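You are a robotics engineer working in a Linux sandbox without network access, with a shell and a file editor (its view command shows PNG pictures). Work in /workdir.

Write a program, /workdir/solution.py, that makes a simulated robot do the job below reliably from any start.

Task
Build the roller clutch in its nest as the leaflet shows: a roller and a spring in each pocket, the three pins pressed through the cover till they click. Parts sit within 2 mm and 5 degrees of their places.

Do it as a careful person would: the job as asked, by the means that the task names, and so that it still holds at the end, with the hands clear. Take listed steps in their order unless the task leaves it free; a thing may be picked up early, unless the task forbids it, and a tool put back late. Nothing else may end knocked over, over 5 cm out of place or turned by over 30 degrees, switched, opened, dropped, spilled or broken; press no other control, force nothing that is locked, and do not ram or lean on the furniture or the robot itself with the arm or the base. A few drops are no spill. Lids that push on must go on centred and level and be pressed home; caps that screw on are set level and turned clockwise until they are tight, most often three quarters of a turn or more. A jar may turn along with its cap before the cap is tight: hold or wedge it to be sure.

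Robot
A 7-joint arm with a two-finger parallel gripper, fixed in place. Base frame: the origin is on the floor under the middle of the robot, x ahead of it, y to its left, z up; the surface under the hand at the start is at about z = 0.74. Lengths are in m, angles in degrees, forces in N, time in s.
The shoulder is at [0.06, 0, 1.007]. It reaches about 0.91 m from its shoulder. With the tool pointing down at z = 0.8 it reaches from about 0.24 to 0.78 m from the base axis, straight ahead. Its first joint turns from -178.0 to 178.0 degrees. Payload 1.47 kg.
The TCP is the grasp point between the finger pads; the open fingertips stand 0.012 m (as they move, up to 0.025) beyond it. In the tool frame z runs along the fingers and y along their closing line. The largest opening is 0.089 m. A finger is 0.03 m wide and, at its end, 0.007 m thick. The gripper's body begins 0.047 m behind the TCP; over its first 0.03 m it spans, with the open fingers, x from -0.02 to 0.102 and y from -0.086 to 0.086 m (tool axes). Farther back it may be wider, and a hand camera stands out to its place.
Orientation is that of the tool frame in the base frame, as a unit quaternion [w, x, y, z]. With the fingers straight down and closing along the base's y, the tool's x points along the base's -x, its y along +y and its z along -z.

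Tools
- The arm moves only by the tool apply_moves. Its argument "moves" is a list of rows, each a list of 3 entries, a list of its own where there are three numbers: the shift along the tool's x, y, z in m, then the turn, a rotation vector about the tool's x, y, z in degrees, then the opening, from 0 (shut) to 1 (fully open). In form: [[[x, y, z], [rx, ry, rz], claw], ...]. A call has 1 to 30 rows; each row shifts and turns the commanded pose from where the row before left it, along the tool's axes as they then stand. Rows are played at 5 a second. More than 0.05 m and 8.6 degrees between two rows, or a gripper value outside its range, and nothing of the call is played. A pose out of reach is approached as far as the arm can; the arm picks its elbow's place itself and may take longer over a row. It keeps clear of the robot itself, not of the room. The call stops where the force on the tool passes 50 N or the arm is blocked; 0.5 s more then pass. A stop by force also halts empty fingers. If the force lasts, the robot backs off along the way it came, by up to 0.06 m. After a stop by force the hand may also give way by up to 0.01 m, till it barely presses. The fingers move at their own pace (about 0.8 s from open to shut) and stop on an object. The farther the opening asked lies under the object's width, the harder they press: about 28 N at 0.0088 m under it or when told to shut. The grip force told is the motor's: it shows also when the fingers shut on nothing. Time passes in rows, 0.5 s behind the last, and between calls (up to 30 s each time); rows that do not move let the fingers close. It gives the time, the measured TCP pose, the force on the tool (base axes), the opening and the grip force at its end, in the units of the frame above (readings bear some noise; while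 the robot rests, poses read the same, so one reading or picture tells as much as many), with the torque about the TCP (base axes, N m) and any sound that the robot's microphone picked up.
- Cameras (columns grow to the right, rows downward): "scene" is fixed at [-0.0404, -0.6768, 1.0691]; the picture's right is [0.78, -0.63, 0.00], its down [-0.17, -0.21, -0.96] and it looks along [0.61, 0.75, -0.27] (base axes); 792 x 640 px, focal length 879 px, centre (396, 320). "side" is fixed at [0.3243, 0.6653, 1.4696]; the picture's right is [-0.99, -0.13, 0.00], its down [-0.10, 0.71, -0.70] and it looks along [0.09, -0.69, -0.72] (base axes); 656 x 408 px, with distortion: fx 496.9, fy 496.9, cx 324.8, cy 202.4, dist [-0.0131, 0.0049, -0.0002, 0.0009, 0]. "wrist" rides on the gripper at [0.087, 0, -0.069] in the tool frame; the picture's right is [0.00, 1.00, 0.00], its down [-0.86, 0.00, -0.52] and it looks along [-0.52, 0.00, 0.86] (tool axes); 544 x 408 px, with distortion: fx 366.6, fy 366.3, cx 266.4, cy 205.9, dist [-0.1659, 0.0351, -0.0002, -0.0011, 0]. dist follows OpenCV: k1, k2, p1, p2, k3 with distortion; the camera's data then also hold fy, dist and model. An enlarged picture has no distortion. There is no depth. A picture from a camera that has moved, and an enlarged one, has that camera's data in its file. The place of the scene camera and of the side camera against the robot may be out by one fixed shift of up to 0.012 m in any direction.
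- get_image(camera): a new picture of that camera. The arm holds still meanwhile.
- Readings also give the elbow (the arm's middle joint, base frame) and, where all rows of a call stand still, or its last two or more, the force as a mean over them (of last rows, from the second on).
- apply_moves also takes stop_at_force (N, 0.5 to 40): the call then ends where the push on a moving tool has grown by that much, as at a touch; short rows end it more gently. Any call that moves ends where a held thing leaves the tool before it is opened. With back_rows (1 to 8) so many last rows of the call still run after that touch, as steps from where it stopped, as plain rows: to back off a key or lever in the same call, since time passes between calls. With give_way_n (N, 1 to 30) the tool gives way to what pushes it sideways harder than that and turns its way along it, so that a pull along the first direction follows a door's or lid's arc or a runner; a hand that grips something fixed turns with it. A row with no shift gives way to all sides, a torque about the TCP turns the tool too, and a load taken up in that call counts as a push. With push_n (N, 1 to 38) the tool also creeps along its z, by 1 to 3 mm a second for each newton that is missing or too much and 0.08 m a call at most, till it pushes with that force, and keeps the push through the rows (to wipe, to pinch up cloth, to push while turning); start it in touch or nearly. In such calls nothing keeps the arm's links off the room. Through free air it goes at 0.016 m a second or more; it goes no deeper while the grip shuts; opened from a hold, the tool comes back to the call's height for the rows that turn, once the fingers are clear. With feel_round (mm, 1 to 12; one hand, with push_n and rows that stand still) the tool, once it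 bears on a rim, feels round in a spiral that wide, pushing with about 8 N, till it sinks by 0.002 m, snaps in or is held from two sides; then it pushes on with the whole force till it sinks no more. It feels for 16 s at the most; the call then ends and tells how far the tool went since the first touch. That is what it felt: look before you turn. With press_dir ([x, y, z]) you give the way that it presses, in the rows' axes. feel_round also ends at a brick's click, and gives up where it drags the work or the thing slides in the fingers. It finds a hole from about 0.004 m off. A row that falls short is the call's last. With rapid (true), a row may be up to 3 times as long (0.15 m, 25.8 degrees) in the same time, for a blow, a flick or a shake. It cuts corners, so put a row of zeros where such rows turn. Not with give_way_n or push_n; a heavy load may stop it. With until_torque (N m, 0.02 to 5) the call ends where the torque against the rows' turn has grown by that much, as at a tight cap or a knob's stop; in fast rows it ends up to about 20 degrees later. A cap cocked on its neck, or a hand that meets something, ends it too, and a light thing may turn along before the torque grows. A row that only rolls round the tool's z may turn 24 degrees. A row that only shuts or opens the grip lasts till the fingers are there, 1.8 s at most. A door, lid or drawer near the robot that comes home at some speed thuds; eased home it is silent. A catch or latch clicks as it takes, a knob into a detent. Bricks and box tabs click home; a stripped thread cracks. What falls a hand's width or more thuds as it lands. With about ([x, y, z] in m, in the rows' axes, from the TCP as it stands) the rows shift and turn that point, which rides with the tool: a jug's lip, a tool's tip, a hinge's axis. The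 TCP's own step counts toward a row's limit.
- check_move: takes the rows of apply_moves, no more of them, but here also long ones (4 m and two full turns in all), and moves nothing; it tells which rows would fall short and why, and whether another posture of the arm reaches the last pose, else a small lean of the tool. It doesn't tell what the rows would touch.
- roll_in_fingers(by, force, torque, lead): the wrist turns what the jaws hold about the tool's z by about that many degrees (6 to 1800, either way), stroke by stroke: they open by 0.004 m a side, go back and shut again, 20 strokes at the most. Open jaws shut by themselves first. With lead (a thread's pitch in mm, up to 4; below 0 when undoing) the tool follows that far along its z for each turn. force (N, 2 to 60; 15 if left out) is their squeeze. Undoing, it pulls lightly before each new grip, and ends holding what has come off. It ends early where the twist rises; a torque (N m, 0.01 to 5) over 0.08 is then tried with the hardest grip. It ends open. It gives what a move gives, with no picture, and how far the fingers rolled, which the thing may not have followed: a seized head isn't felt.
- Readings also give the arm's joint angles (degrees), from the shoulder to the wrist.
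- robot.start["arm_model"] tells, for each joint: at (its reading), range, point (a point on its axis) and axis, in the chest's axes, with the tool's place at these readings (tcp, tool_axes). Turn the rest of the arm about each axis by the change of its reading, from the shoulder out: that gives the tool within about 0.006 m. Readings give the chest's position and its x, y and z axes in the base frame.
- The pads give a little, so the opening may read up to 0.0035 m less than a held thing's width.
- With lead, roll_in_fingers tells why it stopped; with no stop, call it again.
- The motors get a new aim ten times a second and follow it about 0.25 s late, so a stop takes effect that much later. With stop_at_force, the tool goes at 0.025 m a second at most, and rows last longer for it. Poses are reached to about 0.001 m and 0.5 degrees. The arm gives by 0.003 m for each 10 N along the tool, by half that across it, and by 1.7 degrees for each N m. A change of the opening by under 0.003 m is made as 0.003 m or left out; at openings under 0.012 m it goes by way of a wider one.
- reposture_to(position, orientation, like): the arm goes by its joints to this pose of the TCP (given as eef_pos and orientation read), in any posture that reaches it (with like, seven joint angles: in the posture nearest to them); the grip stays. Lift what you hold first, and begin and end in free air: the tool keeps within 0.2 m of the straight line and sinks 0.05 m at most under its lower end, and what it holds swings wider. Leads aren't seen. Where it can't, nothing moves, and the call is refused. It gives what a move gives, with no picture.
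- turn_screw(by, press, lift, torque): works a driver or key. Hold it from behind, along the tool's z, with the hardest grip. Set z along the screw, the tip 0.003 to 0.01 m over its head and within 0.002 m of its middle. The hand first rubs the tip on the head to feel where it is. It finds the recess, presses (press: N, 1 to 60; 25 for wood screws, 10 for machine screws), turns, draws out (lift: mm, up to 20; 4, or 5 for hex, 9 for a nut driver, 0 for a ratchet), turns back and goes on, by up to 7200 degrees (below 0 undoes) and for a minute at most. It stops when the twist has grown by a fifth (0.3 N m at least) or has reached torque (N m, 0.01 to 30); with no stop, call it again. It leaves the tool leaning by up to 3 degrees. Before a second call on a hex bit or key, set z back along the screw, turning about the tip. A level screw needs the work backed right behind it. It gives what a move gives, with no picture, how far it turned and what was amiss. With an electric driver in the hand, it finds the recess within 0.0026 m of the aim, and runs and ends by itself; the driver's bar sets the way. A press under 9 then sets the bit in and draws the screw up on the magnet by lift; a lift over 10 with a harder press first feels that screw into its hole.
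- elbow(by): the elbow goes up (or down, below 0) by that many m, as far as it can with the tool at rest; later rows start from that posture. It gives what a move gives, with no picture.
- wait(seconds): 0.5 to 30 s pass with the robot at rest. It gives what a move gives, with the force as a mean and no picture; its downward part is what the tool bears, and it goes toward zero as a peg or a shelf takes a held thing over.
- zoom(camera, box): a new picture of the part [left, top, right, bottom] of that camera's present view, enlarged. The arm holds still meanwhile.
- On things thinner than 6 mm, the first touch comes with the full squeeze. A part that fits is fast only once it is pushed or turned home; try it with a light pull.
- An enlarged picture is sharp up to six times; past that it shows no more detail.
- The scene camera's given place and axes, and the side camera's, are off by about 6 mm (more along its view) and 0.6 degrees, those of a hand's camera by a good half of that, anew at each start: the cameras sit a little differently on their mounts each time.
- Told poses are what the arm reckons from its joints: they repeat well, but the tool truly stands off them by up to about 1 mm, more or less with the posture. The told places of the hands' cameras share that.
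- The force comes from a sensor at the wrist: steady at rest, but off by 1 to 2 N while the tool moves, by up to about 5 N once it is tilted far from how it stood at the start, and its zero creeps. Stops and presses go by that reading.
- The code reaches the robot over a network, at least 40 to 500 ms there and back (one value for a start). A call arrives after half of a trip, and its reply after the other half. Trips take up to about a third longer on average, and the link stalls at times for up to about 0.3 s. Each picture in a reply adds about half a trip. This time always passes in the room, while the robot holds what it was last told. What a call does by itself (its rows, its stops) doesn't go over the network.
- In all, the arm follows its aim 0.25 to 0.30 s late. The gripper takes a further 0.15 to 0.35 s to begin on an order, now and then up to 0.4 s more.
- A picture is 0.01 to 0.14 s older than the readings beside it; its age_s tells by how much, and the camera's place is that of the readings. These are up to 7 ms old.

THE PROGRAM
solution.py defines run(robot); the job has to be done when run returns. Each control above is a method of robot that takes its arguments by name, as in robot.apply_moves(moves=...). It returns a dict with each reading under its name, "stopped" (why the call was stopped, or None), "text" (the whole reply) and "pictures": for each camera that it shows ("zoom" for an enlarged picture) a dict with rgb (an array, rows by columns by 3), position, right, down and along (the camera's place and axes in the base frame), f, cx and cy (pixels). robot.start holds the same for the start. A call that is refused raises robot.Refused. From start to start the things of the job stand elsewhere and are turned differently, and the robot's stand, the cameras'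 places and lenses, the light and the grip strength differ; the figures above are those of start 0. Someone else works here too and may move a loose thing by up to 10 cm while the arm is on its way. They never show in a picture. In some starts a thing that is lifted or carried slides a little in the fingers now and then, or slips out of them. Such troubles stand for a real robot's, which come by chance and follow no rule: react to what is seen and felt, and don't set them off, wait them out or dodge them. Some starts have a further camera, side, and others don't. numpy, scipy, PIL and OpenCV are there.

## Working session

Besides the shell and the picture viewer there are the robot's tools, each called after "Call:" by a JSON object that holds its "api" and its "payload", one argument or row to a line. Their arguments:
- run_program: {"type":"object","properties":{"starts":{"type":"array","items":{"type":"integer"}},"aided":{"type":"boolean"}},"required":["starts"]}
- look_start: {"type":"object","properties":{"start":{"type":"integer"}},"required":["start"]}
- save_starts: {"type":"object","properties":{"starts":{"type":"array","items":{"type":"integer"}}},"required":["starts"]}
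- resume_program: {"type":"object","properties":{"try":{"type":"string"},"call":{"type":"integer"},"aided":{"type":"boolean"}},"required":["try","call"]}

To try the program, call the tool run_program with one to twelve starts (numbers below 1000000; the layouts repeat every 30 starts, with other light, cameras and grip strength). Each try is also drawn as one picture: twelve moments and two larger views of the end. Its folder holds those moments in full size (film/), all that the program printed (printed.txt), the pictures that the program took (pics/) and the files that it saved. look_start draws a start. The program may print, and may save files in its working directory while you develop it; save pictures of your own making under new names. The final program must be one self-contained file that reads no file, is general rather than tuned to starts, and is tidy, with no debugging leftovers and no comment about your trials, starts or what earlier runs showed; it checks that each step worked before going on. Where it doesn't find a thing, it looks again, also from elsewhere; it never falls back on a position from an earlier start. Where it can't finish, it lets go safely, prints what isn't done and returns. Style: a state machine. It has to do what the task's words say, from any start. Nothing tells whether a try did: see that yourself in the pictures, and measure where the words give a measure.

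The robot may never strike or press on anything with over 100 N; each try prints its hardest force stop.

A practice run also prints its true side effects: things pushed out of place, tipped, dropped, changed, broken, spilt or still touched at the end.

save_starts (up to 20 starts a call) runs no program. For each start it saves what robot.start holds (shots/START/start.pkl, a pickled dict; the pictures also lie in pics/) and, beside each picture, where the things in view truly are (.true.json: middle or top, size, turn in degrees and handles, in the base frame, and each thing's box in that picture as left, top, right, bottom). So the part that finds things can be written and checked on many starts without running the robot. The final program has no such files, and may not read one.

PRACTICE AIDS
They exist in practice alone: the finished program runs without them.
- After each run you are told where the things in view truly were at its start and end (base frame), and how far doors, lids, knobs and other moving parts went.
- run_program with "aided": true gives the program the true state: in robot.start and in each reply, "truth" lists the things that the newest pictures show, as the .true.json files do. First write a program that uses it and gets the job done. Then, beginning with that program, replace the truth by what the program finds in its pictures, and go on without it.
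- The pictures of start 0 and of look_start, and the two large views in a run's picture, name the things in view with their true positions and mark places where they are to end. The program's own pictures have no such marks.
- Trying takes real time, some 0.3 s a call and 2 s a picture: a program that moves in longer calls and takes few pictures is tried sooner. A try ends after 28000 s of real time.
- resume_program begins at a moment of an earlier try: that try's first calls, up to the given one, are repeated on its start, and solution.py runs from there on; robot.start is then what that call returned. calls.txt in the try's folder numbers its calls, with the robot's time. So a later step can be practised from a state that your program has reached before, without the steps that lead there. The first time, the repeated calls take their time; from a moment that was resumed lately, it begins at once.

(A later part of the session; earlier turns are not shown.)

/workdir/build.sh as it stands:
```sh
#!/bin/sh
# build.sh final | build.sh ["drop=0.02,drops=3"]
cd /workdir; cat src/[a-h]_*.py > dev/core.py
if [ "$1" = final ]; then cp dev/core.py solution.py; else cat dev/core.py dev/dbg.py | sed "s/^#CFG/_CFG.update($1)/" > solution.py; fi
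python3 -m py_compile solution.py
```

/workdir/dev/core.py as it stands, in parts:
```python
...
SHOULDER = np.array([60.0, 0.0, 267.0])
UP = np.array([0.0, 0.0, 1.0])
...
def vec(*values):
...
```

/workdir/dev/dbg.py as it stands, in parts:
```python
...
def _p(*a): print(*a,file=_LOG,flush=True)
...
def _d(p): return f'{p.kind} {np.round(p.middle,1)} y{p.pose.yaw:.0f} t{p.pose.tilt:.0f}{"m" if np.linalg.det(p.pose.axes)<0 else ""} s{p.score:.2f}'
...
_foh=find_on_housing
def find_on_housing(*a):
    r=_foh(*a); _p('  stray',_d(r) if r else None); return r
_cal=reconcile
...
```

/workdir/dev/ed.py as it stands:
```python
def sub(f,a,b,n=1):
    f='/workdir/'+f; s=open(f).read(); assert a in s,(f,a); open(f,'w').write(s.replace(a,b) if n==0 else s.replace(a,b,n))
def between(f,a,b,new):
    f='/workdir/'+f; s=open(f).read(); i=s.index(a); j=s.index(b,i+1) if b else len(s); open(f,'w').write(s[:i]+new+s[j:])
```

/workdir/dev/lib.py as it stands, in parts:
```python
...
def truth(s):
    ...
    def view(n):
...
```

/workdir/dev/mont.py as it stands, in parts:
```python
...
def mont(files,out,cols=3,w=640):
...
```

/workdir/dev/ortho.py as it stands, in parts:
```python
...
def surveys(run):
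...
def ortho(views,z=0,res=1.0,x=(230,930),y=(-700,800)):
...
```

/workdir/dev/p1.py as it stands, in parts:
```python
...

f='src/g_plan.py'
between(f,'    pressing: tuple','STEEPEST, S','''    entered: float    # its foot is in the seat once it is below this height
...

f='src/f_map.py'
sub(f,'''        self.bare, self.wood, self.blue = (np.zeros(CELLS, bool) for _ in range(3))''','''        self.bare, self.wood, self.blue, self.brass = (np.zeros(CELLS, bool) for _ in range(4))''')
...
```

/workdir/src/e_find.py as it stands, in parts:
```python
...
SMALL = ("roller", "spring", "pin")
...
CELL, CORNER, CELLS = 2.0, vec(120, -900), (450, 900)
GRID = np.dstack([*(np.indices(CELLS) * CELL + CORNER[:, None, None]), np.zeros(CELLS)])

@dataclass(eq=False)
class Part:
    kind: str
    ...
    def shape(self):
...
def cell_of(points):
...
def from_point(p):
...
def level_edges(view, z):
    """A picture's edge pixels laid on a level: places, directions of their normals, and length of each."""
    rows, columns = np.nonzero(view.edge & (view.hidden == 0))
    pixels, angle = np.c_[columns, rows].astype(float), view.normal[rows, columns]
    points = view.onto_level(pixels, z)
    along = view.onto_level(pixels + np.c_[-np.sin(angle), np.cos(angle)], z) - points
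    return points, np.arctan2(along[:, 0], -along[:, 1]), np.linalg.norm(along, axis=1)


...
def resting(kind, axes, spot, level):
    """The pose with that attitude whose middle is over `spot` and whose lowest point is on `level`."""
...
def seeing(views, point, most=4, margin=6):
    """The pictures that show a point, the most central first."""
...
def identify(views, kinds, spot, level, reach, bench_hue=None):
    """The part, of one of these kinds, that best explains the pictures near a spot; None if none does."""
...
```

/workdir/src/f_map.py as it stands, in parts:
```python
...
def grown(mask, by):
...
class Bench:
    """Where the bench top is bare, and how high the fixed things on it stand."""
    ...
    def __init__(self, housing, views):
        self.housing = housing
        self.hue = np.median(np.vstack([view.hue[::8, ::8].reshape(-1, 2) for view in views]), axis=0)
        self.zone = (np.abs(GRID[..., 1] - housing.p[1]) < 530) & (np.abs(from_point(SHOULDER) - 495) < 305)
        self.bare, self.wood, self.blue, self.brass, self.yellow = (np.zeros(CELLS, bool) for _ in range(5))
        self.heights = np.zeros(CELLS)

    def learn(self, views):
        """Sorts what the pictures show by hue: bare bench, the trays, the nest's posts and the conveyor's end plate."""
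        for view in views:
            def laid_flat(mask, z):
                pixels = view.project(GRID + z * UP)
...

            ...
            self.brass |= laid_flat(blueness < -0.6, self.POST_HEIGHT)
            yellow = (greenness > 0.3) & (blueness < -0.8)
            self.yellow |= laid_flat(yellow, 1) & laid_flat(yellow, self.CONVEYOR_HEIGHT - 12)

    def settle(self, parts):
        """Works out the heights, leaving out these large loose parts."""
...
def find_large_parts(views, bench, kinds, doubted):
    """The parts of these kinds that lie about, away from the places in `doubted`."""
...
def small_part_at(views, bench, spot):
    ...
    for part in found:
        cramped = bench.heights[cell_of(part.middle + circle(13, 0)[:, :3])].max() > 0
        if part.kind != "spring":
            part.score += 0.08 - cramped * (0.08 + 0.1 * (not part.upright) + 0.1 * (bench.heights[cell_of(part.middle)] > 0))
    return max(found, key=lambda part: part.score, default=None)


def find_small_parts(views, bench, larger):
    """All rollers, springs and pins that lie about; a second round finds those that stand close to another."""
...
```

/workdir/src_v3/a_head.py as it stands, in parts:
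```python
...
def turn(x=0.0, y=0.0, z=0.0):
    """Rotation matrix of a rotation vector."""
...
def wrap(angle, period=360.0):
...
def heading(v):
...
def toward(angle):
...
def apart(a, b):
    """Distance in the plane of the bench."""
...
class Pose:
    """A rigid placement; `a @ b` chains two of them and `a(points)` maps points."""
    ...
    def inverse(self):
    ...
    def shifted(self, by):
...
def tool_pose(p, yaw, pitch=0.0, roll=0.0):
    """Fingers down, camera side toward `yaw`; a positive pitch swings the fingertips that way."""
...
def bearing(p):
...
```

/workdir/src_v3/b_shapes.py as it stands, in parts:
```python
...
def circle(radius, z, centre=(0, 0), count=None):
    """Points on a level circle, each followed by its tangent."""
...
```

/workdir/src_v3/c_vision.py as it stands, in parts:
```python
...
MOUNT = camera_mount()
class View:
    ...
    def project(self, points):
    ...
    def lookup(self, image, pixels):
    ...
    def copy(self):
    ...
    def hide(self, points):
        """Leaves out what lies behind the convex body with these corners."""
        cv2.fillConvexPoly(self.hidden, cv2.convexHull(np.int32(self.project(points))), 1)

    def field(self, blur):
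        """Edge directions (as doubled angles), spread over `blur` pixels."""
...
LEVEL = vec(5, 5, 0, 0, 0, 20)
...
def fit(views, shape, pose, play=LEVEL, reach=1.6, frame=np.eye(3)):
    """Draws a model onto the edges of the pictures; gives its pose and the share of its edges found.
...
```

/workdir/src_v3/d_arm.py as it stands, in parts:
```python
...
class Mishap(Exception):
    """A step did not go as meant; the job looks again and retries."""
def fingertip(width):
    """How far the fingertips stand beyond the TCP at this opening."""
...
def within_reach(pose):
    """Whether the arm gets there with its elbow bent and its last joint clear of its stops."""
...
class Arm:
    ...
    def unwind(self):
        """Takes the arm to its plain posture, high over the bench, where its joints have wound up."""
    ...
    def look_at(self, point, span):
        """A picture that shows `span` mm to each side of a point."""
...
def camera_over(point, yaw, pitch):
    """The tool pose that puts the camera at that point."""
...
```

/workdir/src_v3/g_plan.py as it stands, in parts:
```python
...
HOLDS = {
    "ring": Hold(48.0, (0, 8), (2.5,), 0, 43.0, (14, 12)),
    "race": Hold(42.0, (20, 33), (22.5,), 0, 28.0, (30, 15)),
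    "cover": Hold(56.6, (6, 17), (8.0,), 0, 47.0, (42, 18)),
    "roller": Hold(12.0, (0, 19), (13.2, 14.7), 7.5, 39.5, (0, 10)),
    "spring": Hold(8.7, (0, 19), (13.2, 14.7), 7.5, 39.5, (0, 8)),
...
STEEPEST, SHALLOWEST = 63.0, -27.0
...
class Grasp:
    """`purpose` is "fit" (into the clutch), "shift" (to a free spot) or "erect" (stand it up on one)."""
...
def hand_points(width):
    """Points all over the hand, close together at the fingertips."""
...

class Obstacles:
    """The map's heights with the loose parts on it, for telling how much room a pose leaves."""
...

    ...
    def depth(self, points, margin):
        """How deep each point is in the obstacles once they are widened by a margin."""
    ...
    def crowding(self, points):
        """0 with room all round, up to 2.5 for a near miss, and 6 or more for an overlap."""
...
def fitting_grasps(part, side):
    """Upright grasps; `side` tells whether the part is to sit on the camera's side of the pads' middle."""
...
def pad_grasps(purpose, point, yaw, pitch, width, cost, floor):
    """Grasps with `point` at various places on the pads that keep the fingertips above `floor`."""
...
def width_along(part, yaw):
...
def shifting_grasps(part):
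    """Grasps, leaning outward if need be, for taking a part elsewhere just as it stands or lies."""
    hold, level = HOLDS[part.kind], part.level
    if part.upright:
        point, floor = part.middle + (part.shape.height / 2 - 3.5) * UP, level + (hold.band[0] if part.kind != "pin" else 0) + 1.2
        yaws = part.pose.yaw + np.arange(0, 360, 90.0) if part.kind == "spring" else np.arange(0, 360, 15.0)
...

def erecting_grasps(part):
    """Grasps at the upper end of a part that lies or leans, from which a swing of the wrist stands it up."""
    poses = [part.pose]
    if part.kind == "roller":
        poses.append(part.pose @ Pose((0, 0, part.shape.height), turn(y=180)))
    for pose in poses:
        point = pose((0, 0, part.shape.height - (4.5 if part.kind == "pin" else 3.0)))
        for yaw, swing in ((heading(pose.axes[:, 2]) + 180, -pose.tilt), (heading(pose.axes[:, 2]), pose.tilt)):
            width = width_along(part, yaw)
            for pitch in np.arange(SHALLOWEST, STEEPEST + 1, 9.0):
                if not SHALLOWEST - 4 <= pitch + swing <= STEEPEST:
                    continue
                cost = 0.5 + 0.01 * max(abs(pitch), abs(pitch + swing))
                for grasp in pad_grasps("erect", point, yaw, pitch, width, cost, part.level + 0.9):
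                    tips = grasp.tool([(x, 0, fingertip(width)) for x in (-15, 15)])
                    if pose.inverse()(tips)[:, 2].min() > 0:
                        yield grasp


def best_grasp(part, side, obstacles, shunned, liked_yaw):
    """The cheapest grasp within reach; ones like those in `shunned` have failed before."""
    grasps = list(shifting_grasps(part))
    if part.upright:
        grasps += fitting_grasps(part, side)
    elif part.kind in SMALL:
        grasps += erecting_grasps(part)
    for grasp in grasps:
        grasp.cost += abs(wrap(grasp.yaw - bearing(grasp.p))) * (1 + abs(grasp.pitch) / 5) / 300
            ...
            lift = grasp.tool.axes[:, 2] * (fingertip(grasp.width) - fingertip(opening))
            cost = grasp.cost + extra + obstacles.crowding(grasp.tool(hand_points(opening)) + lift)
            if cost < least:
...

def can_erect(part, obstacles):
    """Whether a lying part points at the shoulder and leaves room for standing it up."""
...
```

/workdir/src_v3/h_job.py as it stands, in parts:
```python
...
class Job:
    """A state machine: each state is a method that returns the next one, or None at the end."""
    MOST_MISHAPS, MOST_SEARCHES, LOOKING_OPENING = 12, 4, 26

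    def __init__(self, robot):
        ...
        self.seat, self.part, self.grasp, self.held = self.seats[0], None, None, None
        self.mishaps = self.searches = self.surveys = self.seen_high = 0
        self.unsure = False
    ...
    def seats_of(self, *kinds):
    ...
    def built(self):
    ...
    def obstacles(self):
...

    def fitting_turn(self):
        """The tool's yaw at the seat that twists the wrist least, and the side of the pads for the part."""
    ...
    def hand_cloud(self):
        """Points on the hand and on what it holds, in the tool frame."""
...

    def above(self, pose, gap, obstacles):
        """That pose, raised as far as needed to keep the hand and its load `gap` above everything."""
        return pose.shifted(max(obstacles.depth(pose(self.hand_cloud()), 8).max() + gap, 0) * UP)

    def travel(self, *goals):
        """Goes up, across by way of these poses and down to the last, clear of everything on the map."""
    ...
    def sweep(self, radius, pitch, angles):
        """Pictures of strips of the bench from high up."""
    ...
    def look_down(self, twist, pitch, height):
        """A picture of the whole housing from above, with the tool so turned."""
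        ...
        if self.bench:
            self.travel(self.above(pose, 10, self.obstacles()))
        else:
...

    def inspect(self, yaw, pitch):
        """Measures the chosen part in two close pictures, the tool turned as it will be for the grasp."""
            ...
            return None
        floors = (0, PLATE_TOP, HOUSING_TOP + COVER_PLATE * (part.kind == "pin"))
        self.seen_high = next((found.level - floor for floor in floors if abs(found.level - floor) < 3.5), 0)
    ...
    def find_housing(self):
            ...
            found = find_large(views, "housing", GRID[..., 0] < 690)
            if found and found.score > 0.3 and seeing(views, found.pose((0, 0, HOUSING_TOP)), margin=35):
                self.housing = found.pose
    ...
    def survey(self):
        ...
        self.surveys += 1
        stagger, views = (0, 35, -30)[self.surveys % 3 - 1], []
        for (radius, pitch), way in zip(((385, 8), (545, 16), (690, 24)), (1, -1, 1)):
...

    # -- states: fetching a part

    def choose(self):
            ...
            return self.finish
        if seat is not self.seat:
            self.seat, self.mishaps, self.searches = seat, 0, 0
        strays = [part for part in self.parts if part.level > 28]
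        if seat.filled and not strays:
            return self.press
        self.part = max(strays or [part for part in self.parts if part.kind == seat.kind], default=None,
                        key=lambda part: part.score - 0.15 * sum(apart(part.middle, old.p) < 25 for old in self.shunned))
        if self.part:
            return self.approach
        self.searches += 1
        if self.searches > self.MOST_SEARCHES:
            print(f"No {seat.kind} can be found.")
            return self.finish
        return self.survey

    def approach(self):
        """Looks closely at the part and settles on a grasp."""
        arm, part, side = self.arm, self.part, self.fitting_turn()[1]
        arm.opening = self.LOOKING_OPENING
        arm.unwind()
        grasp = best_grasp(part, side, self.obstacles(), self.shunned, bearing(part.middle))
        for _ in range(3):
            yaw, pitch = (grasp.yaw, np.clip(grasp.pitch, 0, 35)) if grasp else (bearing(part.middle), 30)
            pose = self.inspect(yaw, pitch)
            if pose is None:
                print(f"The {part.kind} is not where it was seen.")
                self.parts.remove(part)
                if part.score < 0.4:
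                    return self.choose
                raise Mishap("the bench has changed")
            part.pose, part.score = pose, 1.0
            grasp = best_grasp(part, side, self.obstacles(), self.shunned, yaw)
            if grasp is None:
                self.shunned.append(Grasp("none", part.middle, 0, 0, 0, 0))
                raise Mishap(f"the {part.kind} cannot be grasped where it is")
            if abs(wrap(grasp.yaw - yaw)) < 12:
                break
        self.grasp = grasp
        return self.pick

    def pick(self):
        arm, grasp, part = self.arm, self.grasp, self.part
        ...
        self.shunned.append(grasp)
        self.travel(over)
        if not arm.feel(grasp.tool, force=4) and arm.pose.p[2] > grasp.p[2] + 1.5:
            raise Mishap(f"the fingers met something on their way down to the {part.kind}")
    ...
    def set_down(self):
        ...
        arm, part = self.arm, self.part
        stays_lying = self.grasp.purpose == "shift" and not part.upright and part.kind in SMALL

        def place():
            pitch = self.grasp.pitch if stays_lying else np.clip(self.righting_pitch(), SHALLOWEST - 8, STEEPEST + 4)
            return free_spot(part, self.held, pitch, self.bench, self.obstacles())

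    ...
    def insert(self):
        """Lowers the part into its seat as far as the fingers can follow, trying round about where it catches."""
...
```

```bash
cd /workdir && python3 - <<'EOF'
import sys; sys.path.insert(0,'dev')
from ed import *
sub('src/c_vision.py','''        cv2.fillConvexPoly(self.hidden, cv2.convexHull(np.int32(self.project(points))), 1)
''','''        cv2.fillConvexPoly(self.hidden, cv2.convexHull(np.int32(self.project(points))), 1)
        self.edge, self.fields = self.edge & (self.hidden == 0), {}
''')
sub('src/e_find.py','np.nonzero(view.edge & (view.hidden == 0))','np.nonzero(view.edge)')
F='src/g_plan.py'
sub(F,'''class Obstacles:''','''def grasp_points(width):
    """Points on the hand and in the gap between its fingertips, where nothing but the part may be."""
    gap = product(np.linspace(-15, 15, 9), np.linspace(-width / 2, width / 2, int(width / 4) + 1), [fingertip(width)])
    return np.vstack([hand_points(width), list(gap)])


class Obstacles:''')
sub(F,'''    if part.upright:
        point, floor''','''    if part.kind not in SMALL and not part.upright and part.pose.tilt < 60:
        return
    if part.upright:
        point, floor''')
between(F,'def erecting_grasps(','def best_grasp(','''def erecting_grasps(part):
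    """Grasps at the upper end of a part that lies or leans, from which a swing of the wrist stands it up."""
    poses, clear = [part.pose], 0 if part.kind in SMALL else HOLDS[part.kind].band[0] + 0.5
    if part.kind == "roller":
        poses.append(part.pose @ Pose((0, 0, part.shape.height), turn(y=180)))
    for pose in poses:
        point = pose((0, 0, part.shape.height - {"pin": 4.5, "ring": 2.0}.get(part.kind, 3.0)))
        for yaw, swing in ((heading(pose.axes[:, 2]) + 180, -pose.tilt), (heading(pose.axes[:, 2]), pose.tilt)):
            width = width_along(part, yaw)
            for pitch in (*np.arange(SHALLOWEST, STEEPEST + 1, 9.0), -swing):
                if not (SHALLOWEST - 4 <= pitch + swing <= STEEPEST and SHALLOWEST - 10 <= pitch <= STEEPEST):
                    continue
                cost = 0.5 + 0.01 * max(abs(pitch), abs(pitch + swing))
                for grasp in pad_grasps("erect", point, yaw, pitch, width, cost, part.level + 0.9):
                    tips = grasp.tool([(x, 0, fingertip(width)) for x in (-15, 15)])
                    if pose.inverse()(tips)[:, 2].min() > clear:
                        yield grasp


''')
sub(F,'''    grasps = list(shifting_grasps(part))
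    if part.upright:
        grasps += fitting_grasps(part, side)
    elif part.kind in SMALL:
        grasps += erecting_grasps(part)
''','''    grasps = [*shifting_grasps(part), *(fitting_grasps(part, side) if part.upright else erecting_grasps(part))]
''')
sub(F,'obstacles.crowding(grasp.tool(hand_points(opening)) + lift)','obstacles.crowding(grasp.tool(grasp_points(opening)) + lift)')
s=open(F).read(); i=s.index('def can_erect(')
s=s[:i]+'''def ready_for_grasp(part, side, obstacles):
    """Whether a part leaves room for the grasp that fits it or, if it lies, for the one that stands it up."""
    if part.upright:
        grasps = fitting_grasps(part, side)
    elif abs(wrap(heading(part.pose.axes[:, 2]) - bearing(part.middle), 180)) < 9:
        grasps = sorted(erecting_grasps(part), key=lambda grasp: grasp.cost)[:12]
    else:
        return False
    return any(all(within_reach(tool_pose(grasp.p - 10 * toward(grasp.yaw), grasp.yaw + slack, grasp.pitch)) for slack in (-9, 9))
               and obstacles.crowding(grasp.tool(hand_points(round(grasp.width) + 10)) + UP) == 0 for grasp in grasps)


def free_spot(part, held, pitch, side, bench, obstacles):
    """The tool pose, at that pitch, for setting a held part down where the next grasp has room."""
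    room = ndimage.distance_transform_edt(obstacles.heights[0] == 0) * CELL - part.shape.radius
    radius = from_point(SHOULDER)
    usable = (room > 30) & (radius > 340) & (radius < 640) & (np.abs(GRID[..., 1] - bench.housing.p[1]) < 400)
    cost = np.where(usable & (GRID[..., 0] > 300), from_point(part.middle) - 4 * np.minimum(room, 60), np.inf)[::8, ::8]
    spots = GRID[::8, ::8].reshape(-1, 3)[np.argsort(cost, axis=None)[:np.isfinite(cost).sum()]]
    second_best = None
    for spot, twist in product(spots, sorted(range(-120, 121, 15), key=abs)):
        axes = tool_pose(spot, bearing(spot) + twist, pitch).axes @ held.axes
        placed = Part(part.kind, resting(part.kind, axes, spot, 0))
        tool = placed.pose @ held.inverse()
        if not (within_reach(tool) and within_reach(tool.shifted(90 * UP))):
            continue
        if obstacles.crowding(tool(hand_points(round(HOLDS[part.kind].width) + 16)) + 3 * UP) > 0:
            continue
        second_best = second_best or tool
        if 3 < placed.pose.tilt < 70 or ready_for_grasp(placed, side, obstacles):
            return tool
    if second_best is None:
        raise Mishap("there is no free spot on the bench")
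    return second_best


'''
open(F,'w').write(s)

F='src/h_job.py'
sub(F,'MOST_MISHAPS, MOST_SEARCHES, LOOKING_OPENING = 12, 4, 26','MOST_MISHAPS, MOST_SEARCHES, MOST_APPROACHES, LOOKING_OPENING = 12, 6, 60, 26')
sub(F,'self.mishaps = self.searches = self.surveys = self.seen_high = 0','self.mishaps = self.searches = self.approaches = self.surveys = self.seen_high = 0')
sub(F,'''    def fitting_turn(self):''','''    def promise(self, part):
        """How likely a part is there and can be had; failures at its place count against it."""
        return part.score - 0.2 * sum(apart(part.middle, old.p) < 25 for old in self.shunned)

    def fitting_turn(self):''')
sub(F,'''    def above(self, pose, gap, obstacles):
        """That pose, raised as far as needed to keep the hand and its load `gap` above everything."""
        return pose.shifted(max(obstacles.depth(pose(self.hand_cloud()), 8).max() + gap, 0) * UP)
''','''    def above(self, pose, gap, margin, obstacles):
        """That pose, raised as far as needed to keep the hand and its load `gap` above all that is within `margin`."""
        return pose.shifted(max(obstacles.depth(pose(self.hand_cloud()), margin).max() + gap, 0) * UP)
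''')
sub(F,'self.travel(self.above(pose, 10, self.obstacles()))','self.travel(self.above(pose, 10, 8, self.obstacles()))')
between(F,'    def inspect(','        floors = ','''    def viewpoints(self, yaw, pitch):
        """Two tool poses for a close look at the chosen part, turned as near to `yaw` as leaves the sight free."""
        middle, small = self.part.middle, self.part.kind in SMALL
        others, everything = self.obstacles(), Obstacles(self.bench, self.parts + self.built())
        inward = np.sign(450 - apart(middle, SHOULDER)) * toward(bearing(middle))
        choices = []
        for aside in sorted(range(-150, 181, 30), key=abs):
            poses, faults = [], 0
            for slant in np.radians(vec(8, 28) - pitch if small else vec(16, 24) - pitch):
                eye = middle + (135 if small else 165) * (np.cos(slant) * UP + np.sin(slant) * toward(yaw + aside))
                nearer = (self.above(camera_over(eye + way * inward, yaw + aside, pitch), 10, 20, everything)
                          for way in range(0, 80, 5))
                poses.append(next(filter(within_reach, nearer), None))
                if poses[-1]:
                    faults += others.depth(np.linspace(middle + 4 * UP, poses[-1](MOUNT.p), 50), 4).max() > 0
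            if all(poses) and not faults:
                return poses
            choices += [poses] * all(poses)
        if not choices:
            raise Mishap(f"the {self.part.kind} is out of reach")
        return choices[0]

    def inspect(self, yaw, pitch):
        """Measures the chosen part in two close pictures, the tool turned as it will be for the grasp."""
        part, views = self.part, []
        for pose in self.viewpoints(yaw, pitch):
            self.travel(pose)
            views.append(self.arm.look_at(part.middle, part.shape.radius + 14))
        found = identify(views, [part.kind], part.middle, part.level if part.level > 6 else 0, 6, self.bench.hue)
        if not found or found.score < (0.42 if part.kind in SMALL else 0.33):
            return None
        if fit(views[1:], part.shape, found.pose, LEVEL, 0.6)[1] < 0.3:
            return None
''')
sub(F,'if found and found.score > 0.3 and seeing','if found.score > 0.3 and seeing')
between(F,'        stagger, views = ','    # -- states: fetching','''        stagger, views = (0, 30, -25, 15, -10)[(self.surveys - 1) % 5], []
        for (radius, pitch), way in zip(((365, 8), (455, 16), (585, 16), (690, 24)), (1, -1, 1, -1)):
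            self.arm.unwind()
            radius += stagger
            ends = np.degrees(np.arcsin(np.clip((self.housing.p[1] + vec(-310, 310) + stagger) / radius, -0.8, 0.8)))
            count = int(np.radians(ends[1] - ends[0]) * radius / 240) + 2
            views += self.sweep(radius, pitch, np.linspace(*ends, count)[::way])
        self.bench = self.bench or Bench(self.housing, views)
        self.bench.learn(views)
        kinds = [seat.kind for seat in self.seats_of("cover", "race", "ring")[::-1] if not seat.filled]
        larger = find_large_parts(views, self.bench, kinds, [old.p for old in self.shunned if old.purpose == "look"])
        self.bench.settle(larger)
        self.part, self.parts = None, larger + find_small_parts(views, self.bench, larger)
        return self.choose if self.surveys == 1 else self.search_housing

    def search_housing(self):
        """Looks for a part that has come down on the clutch itself."""
        if not all(seat.filled for seat in self.seats_of(self.seat.kind)):
            views = [self.look_down(twist, pitch, 190) for twist, pitch in ((70, 0), (0, 19), (-70, 0))]
            stray = find_on_housing(views, self.seat.kind, self.bench, self.built())
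            if stray.score > 0.4:
                self.parts.append(stray)
        return self.choose

''')
between(F,'        if seat is not self.seat:','    def pick(','''        if seat is not self.seat:
            self.seat, self.mishaps, self.searches, self.approaches = seat, 0, 0, 0
        parts = [part for part in self.parts if part.kind == seat.kind and self.promise(part) > 0.28 - 0.12 * self.searches]
        strays = [part for part in parts if part.level > 28]
        if seat.filled and not strays:
            return self.press
        self.part = max(strays or parts, key=self.promise, default=None)
        self.approaches += bool(self.part)
        self.searches += not self.part
        if self.searches > self.MOST_SEARCHES or self.approaches > self.MOST_APPROACHES:
            print(f"No {seat.kind} can be found and fetched.")
            return self.finish
        return self.approach if self.part else self.survey

    def approach(self):
        """Looks closely at the part and settles on a grasp."""
        arm, part, side = self.arm, self.part, self.fitting_turn()[1]
        arm.opening = self.LOOKING_OPENING
        arm.unwind()
        grasp = best_grasp(part, side, self.obstacles(), self.shunned, bearing(part.middle))
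        doubt = Grasp("look", part.middle, 0, 0, 0, 0)
        self.shunned.append(doubt)
        for _ in range(3):
            yaw, pitch = (grasp.yaw, np.clip(grasp.pitch, 0, 35)) if grasp else (bearing(part.middle), 30)
            pose = self.inspect(yaw, pitch)
            if pose is None:
                self.parts.remove(part)
                if part.score < 0.4:
                    return self.choose
                raise Mishap(f"the {part.kind} is not where it was seen")
            part.pose, part.score = pose, 1.0
            grasp = best_grasp(part, side, self.obstacles(), self.shunned, yaw)
            if grasp is None:
                doubt.purpose = "none"
                raise Mishap(f"the {part.kind} cannot be grasped where it is")
            if abs(wrap(grasp.yaw - yaw)) < 12:
                break
        self.shunned.remove(doubt)
        self.grasp = grasp
        return self.pick

''')
sub(F,'        self.travel(over)\n','        self.travel(self.above(over, 3, 8, self.obstacles()))\n')
sub(F,' and not part.upright and part.kind in SMALL\n',' and not part.upright\n')
sub(F,'free_spot(part, self.held, pitch, self.bench,','free_spot(part, self.held, pitch, self.fitting_turn()[1], self.bench,')
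sub('src/g_plan.py','@dataclass\nclass Grasp:','@dataclass(eq=False)\nclass Grasp:')
sub('dev/dbg.py',"def find_on_housing(*a):\n    r=_foh(*a); _p('  stray',_d(r) if r else None)","def find_on_housing(*a):\n    r=_foh(*a); _p('  stray',_d(r))")
EOF
./build.sh && cat > dev/e7.py <<'EOF'
import sys,time; sys.path.insert(0,'/workdir/dev')
from ortho import *
d=lambda p:f'{p.kind[:2]}({p.middle[0]:.0f},{p.middle[1]:.0f},{p.middle[2]:.0f})t{p.pose.tilt:.0f}:{p.score*100:.0f}'
ims=[]
for a in sys.argv[1:]:
    run,k=(a.split(':')+['0'])[:2]; s=int(run.split('start')[1]); T,H,view,S=surveys(run); t0=time.time()
    V=[view(n) for n in S[0]]; b=Bench(H,V); b.learn(V); k=int(k)
    if k: b.settle(find_large_parts(V,b,['cover','race','ring'],[])); V=[view(n) for n in S[k]]; b.learn(V)
    im,G=ortho(V,res=2,y=(H.p[1]-560,H.p[1]+480),x=(230,850))
    L=find_large_parts(V,b,['cover','race','ring'] if not k else ['cover'],[]); b.settle(L); t1=time.time(); P=L+find_small_parts(V,b,L)
    tr=truth(s); ok=lambda p:any(t[0]==p.kind and np.linalg.norm(t[1]-p.middle)<7 for t in tr)
    print(a,f'{t1-t0:.0f}+{time.time()-t1:.0f}s true:',*[f'{p.kind[:2]}{p.score*100:.0f}' for p in P if ok(p)],'\n   other:',*[d(p) for p in P if not ok(p) and p.score>0.22])
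    if not k: print('   missed',*[(t[0],t[1]) for t in tr if not any(t[0]==p.kind and np.linalg.norm(t[1]-p.middle)<7 for p in P)])
    h=b.heights[cell_of(G)]; hm=cv2.applyColorMap(np.uint8(np.clip(h*3.2,0,255)),cv2.COLORMAP_JET); hm[h==0]=0
    ims.append(cv2.addWeighted(im,.8,hm,.35,0))
from mont import mont
mont(ims,f'/workdir/pics/m_{sys.argv[1][-2:]}.png',2,ims[0].shape[1])
EOF
(python3 dev/e7.py 014_start12 014_start6 014_start9 014_start3 > /tmp/a.txt 2>&1 & python3 dev/e7.py 014_start8 014_start2 014_start5 014_start11 014_start11:1 013_start1 > /tmp/b.txt 2>&1; wait); cat /tmp/a.txt /tmp/b.txt
```

```text
014_start12 8+19s true: co50 ra73 ri68 sp70 sp64 sp63 ro62 sp60 pi57 sp57 sp52 ro49 ro48 ro46 ro44 ro40 
   other: pi(619,-184,12)t0:70 pi(646,106,12)t0:46 ro(194,239,6)t90:37 pi(191,276,13)t0:23 ro(446,243,10)t0:30 pi(196,252,13)t0:28
   missed
014_start6 8+23s true: co56 ra60 ri65 sp76 sp69 sp67 sp67 pi66 sp65 ro60 sp58 ro57 ro57 ro55 ro55 ro49 
   other: pi(602,-295,12)t0:61 pi(381,37,15)t0:59 ro(501,461,9)t0:38 ro(189,268,4)t52:36 ro(193,240,6)t94:36 ro(193,-253,10)t52:31 pi(178,245,13)t0:31 pi(118,-384,25)t0:28 ro(501,53,16)t85:27 ro(141,240,10)t49:26 pi(192,-332,18)t89:25
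   missed
014_start9 9+21s true: co50 ra70 ri68 ro52 sp51 sp47 sp46 ro45 sp44 ro43 ro42 pi42 sp40 ro40 sp39 ro32 
   other: pi(660,-283,12)t0:81 ro(229,187,8)t85:46 ro(176,234,7)t90:46 pi(762,192,12)t0:40 ro(196,240,6)t86:39 ro(243,-200,9)t0:31 ro(244,-166,7)t94:30 ro(137,236,10)t63:26 ro(702,485,7)t75:24 ro(207,232,6)t96:39 ro(220,222,11)t57:36 ro(670,-275,9)t0:33 ro(167,228,7)t90:32 ro(246,-211,10)t47:32
   missed
014_start3 8+21s true: co62 ra63 ri61 sp75 sp72 sp67 pi63 sp63 ro63 sp62 ro61 ro59 ro54 ro54 ro53 sp46 
   other: pi(471,-27,12)t0:69 pi(552,-62,13)t0:68 pi(196,246,6)t94:41 ro(136,243,10)t59:30 ro(199,286,11)t46:29 ro(785,-106,6)t86:25 pi(202,-326,8)t64:24 ro(178,244,6)t85:23 pi(561,-51,12)t0:47 ro(516,9,8)t0:44 ro(502,52,18)t85:34
   missed
014_start8 8+21s true: co59 ra53 ri64 sp66 sp60 sp57 sp57 pi54 ro51 ro51 sp50 ro49 ro49 ro45 ro45 sp43 
   other: pi(657,-236,14)t0:51 pi(479,-186,13)t0:45 ro(190,274,6)t80:32 ro(200,226,9)t0:31 pi(107,-368,12)t35:29 pi(560,-245,12)t0:41 ro(716,209,10)t0:36 ro(195,253,6)t97:34 pi(196,210,12)t43:22
   missed
014_start2 8+23s true: co78 ra58 ri61 ro71 sp65 pi64 sp55 ro55 sp54 ro51 sp50 ro48 sp47 ro44 ro41 sp38 
   other: pi(620,-43,12)t0:63 pi(666,150,12)t0:54 ro(174,235,6)t88:54 ro(136,239,9)t49:43 ro(193,238,4)t87:41 ro(480,537,6)t91:33 ro(193,263,4)t89:32 ro(164,228,7)t90:29 ro(641,291,19)t81:24 pi(202,-277,12)t41:22 pi(187,212,4)t73:36 pi(737,241,11)t32:35 ro(666,163,9)t0:31
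   missed
014_start5 8+22s true: co79 ra68 ri65 sp67 sp67 pi63 ro59 sp57 sp57 sp55 ro53 ro52 ro50 sp47 ro46 ro45 
   other: pi(438,82,12)t0:52 pi(615,60,12)t0:52 ro(555,-99,6)t84:51 ro(518,-122,18)t85:41 ro(195,239,10)t51:38 ro(190,262,2)t60:36 ro(136,240,10)t64:29 ro(172,241,10)t0:28 ro(548,-118,8)t86:28 ro(556,-109,10)t50:44 ro(194,272,3)t92:37 ro(527,-130,22)t62:23
   missed
014_start11 8+17s true: co59 ra64 ri66 sp75 sp70 sp69 sp62 sp62 ro58 ro58 ro53 ro50 ro49 ro46 pi41 
   other: pi(369,-48,14)t0:68 pi(593,-49,14)t0:66
   missed ('spring', array([706., 478.,   9.]))
014_start11:1 13+12s true: 
   other: co(629,146,31)t28:52 pi(369,-49,14)t0:73 pi(593,-49,13)t0:70 pi(143,258,12)t33:45 ro(193,257,6)t97:44 ro(194,290,6)t88:44 ro(770,296,5)t84:34 ro(784,295,9)t0:35
013_start1 8+20s true: co57 ra56 ri67 sp71 sp69 pi63 sp63 sp61 ro58 sp57 ro54 sp52 ro49 ro48 ro48 ro44 
   other: pi(396,-7,14)t0:64 pi(623,-271,12)t0:63 ro(132,237,10)t66:47 ro(193,240,6)t87:46 ro(695,266,9)t0:43 ro(109,-379,17)t91:35 ro(643,545,6)t82:30 ro(473,516,6)t80:30 ro(170,239,10)t0:28 ro(643,570,6)t83:29
   missed
```

```bash
cd /workdir && python3 - <<'EOF'
import cv2,numpy as np
a=cv2.imread('pics/m_12.png'); b=cv2.imread('pics/m_t8.png'); cv2.imwrite('pics/a.png',np.vstack([a,b[:a.shape[0]]]))
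EOF
```

```text
(no output)
```

View /workdir/pics/a.png

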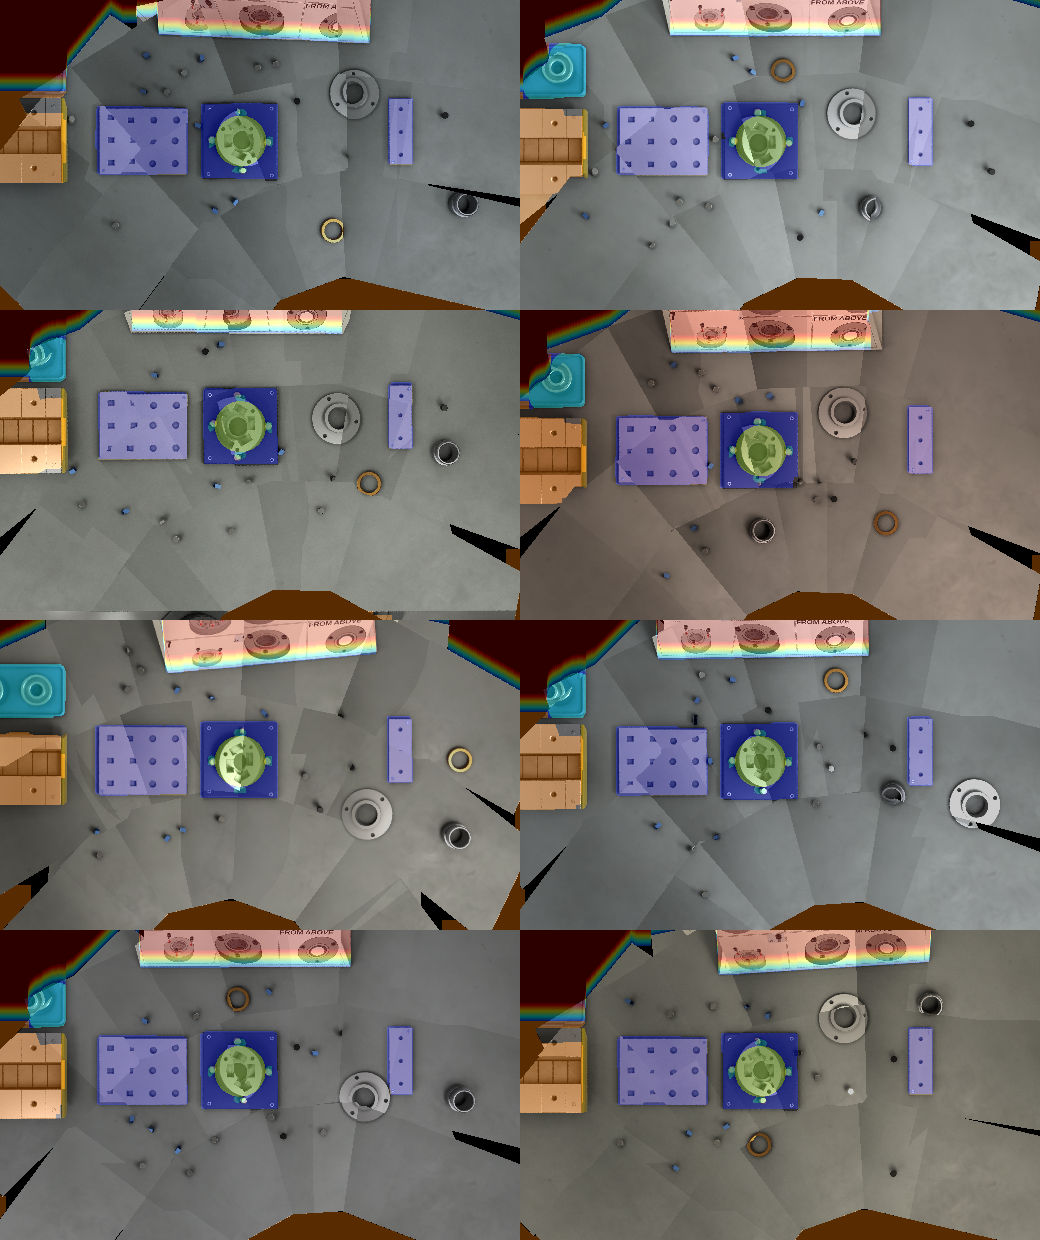

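```bash
cd /workdir && python3 - <<'EOF'
import sys; sys.path.insert(0,'dev')
from ed import *
F='src/f_map.py'
sub(F,"(np.abs(from_point(SHOULDER) - 495) < 305)","(from_point(SHOULDER) < 850) & (GRID[..., 0] > 265)")
sub(F,'''        cramped = bench.heights[cell_of(part.middle + circle(13, 0)[:, :3])].max() > 0
        if part.kind != "spring":
''','''        body = part.pose(np.array(list(product((-4, 0, 4), (-4, 0, 4), (1, 6, 12, 18)))))
        part.score *= min(np.mean([view.lookup(view.hidden, view.project(body)) == 0 for view in close]) + 0.1, 1)
        cramped = bench.heights[cell_of(part.middle + circle(13, 0)[:, :3])].max() > 0
        if part.kind != "spring":
''')
EOF
./build.sh && cat > dev/e8.py <<'EOF'
import sys,time; sys.path.insert(0,'/workdir/dev')
from ortho import *
for run in sys.argv[1:]:
    T,H,view,S=surveys(run); V=[view(n) for n in S[0]]; b=Bench(H,V); b.learn(V)
    e=ndimage.binary_opening(b.yellow & (GRID[..., 1] > H.p[1]), np.ones((15, 1))); q=GRID[e]-H.p; r=GRID[b.yellow&grown(e,10)]-H.p
    print(run,q.min(0)[:2].round(),q.max(0)[:2].round(),'raw',r.min(0)[:2].round(),r.max(0)[:2].round())
EOF
(python3 dev/e7.py 014_start3 014_start5 014_start8 013_start1 2>&1 | cut -c1-330 > /tmp/a.txt & python3 dev/e8.py 014_start{12,6,9,3,8,2,5,11} 013_start1 > /tmp/b.txt 2>&1; wait); cat /tmp/a.txt /tmp/b.txt
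```

```text
014_start3 8+21s true: co62 ra63 ri61 sp75 sp72 sp67 pi63 sp63 ro63 sp62 ro61 ro59 ro54 ro54 ro53 sp46 
   other: pi(471,-27,12)t0:69 pi(552,-62,13)t0:68 ro(785,-106,6)t86:25 pi(561,-51,12)t0:47 ro(516,9,8)t0:44 ro(502,52,18)t85:32
   missed
014_start5 8+19s true: co79 ra68 ri65 sp67 sp67 pi63 ro59 sp57 sp57 sp55 ro53 ro52 ro50 sp47 ro46 ro45 
   other: pi(438,82,12)t0:52 pi(615,60,12)t0:52 ro(653,603,6)t74:29
   missed
014_start8 7+19s true: co59 ra53 ri64 sp66 sp60 sp57 sp57 pi54 ro51 ro51 sp50 ro49 ro49 ro45 ro45 sp43 
   other: pi(657,-236,14)t0:51 pi(479,-186,13)t0:45 pi(560,-245,12)t0:41 ro(716,209,10)t0:32
   missed
013_start1 8+19s true: co57 ra56 ri67 sp71 sp69 pi63 sp63 sp61 ro58 sp57 ro54 sp52 ro49 ro48 ro48 ro35 
   other: pi(396,-7,14)t0:64 pi(623,-271,12)t0:63 ro(695,266,9)t0:43 ro(643,545,6)t82:30 ro(473,516,6)t80:30 ro(643,570,6)t83:29
   missed
014_start12 [-43. 350.] [ 39. 350.] raw [-43. 344.] [ 49. 352.]
014_start6 [-34. 350.] [ 10. 350.] raw [-34. 350.] [ 10. 350.]
014_start9 [-38. 350.] [ 16. 350.] raw [-46. 350.] [ 26. 350.]
014_start3 [-41. 350.] [  9. 350.] raw [-51. 350.] [ 19. 352.]
014_start8 [-33. 352.] [ 13. 352.] raw [-33. 352.] [ 17. 352.]
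Traceback (most recent call last):
  File "/workdir/dev/e8.py", line 6, in <module>
    print(run,q.min(0)[:2].round(),q.max(0)[:2].round(),'raw',r.min(0)[:2].round(),r.max(0)[:2].round())
              ~~~~~^^^
ValueError: zero-size array to reduction operation minimum which has no identity
```

```bash
cd /workdir && cat > dev/e9.py <<'EOF'
import sys,time; sys.path.insert(0,'/workdir/dev')
from ortho import *; from mont import mont
ims=[]
for run in sys.argv[1:]:
    T,H,view,S=surveys(run); V=[view(n) for n in S[0]]
    for v in seeing(V,H.p+(0,350,30),3,margin=10):
        im=v.rgb[...,::-1].copy()
        for z,c in((0,(0,0,255)),(60,(255,0,0))):
            for x in range(-80,81,20):
                cv2.circle(im,tuple(np.int32(v.project(H.p+(x,350,z)))),2 if x else 4,c,-1)
        ims.append(im)
mont(ims,'/workdir/pics/a.png',3,520)
EOF
python3 dev/e9.py 014_start8 014_start2
```

```text
(no output)
```

View /workdir/pics/a.png

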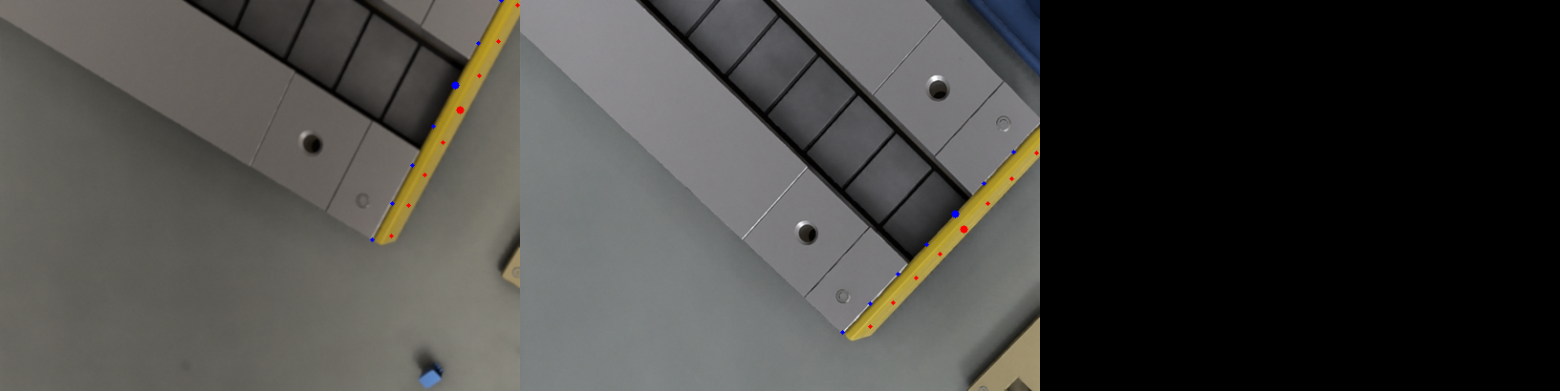

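```bash
cd /workdir && python3 - <<'EOF'
import sys; sys.path.insert(0,'dev')
from ed import *
F='src/f_map.py'
sub(F,'''            yellow = (greenness > 0.3) & (blueness < -0.8)
            self.yellow |= laid_flat(yellow, 1) & laid_flat(yellow, self.CONVEYOR_HEIGHT - 12)
''','''            yellow = ndimage.binary_dilation((greenness > 0.22) & (blueness < -0.7), iterations=3)
            self.yellow |= laid_flat(yellow, 3) & laid_flat(yellow, self.CONVEYOR_HEIGHT - 10)
''')
sub(F,"np.ones((15, 1))","np.ones((30, 1))")
sub('dev/e8.py',"np.ones((15, 1))","np.ones((30, 1))")
EOF
./build.sh; (python3 dev/e8.py 014_start{12,6,9,3} > /tmp/a.txt 2>&1 & python3 dev/e8.py 014_start{8,2,5,11} 013_start1 > /tmp/b.txt 2>&1; wait); cat /tmp/a.txt /tmp/b.txt
```

```text
014_start12 [-81. 346.] [ 63. 356.] raw [-81. 342.] [ 63. 356.]
014_start6 [-52. 346.] [ 60. 350.] raw [-62. 346.] [ 60. 356.]
014_start9 [-80. 348.] [ 62. 350.] raw [-80. 346.] [ 62. 356.]
014_start3 [-59. 348.] [ 61. 352.] raw [-65. 348.] [ 61. 358.]
014_start8 [-81. 348.] [ 45. 352.] raw [-81. 348.] [ 53. 354.]
014_start2 [-82. 348.] [ 60. 352.] raw [-82. 348.] [ 60. 358.]
014_start5 [-81. 347.] [ 61. 351.] raw [-81. 347.] [ 61. 353.]
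014_start11 [-80. 348.] [ 64. 358.] raw [-80. 348.] [ 64. 358.]
013_start1 [-59. 347.] [ 61. 349.] raw [-67. 345.] [ 61. 355.]
```

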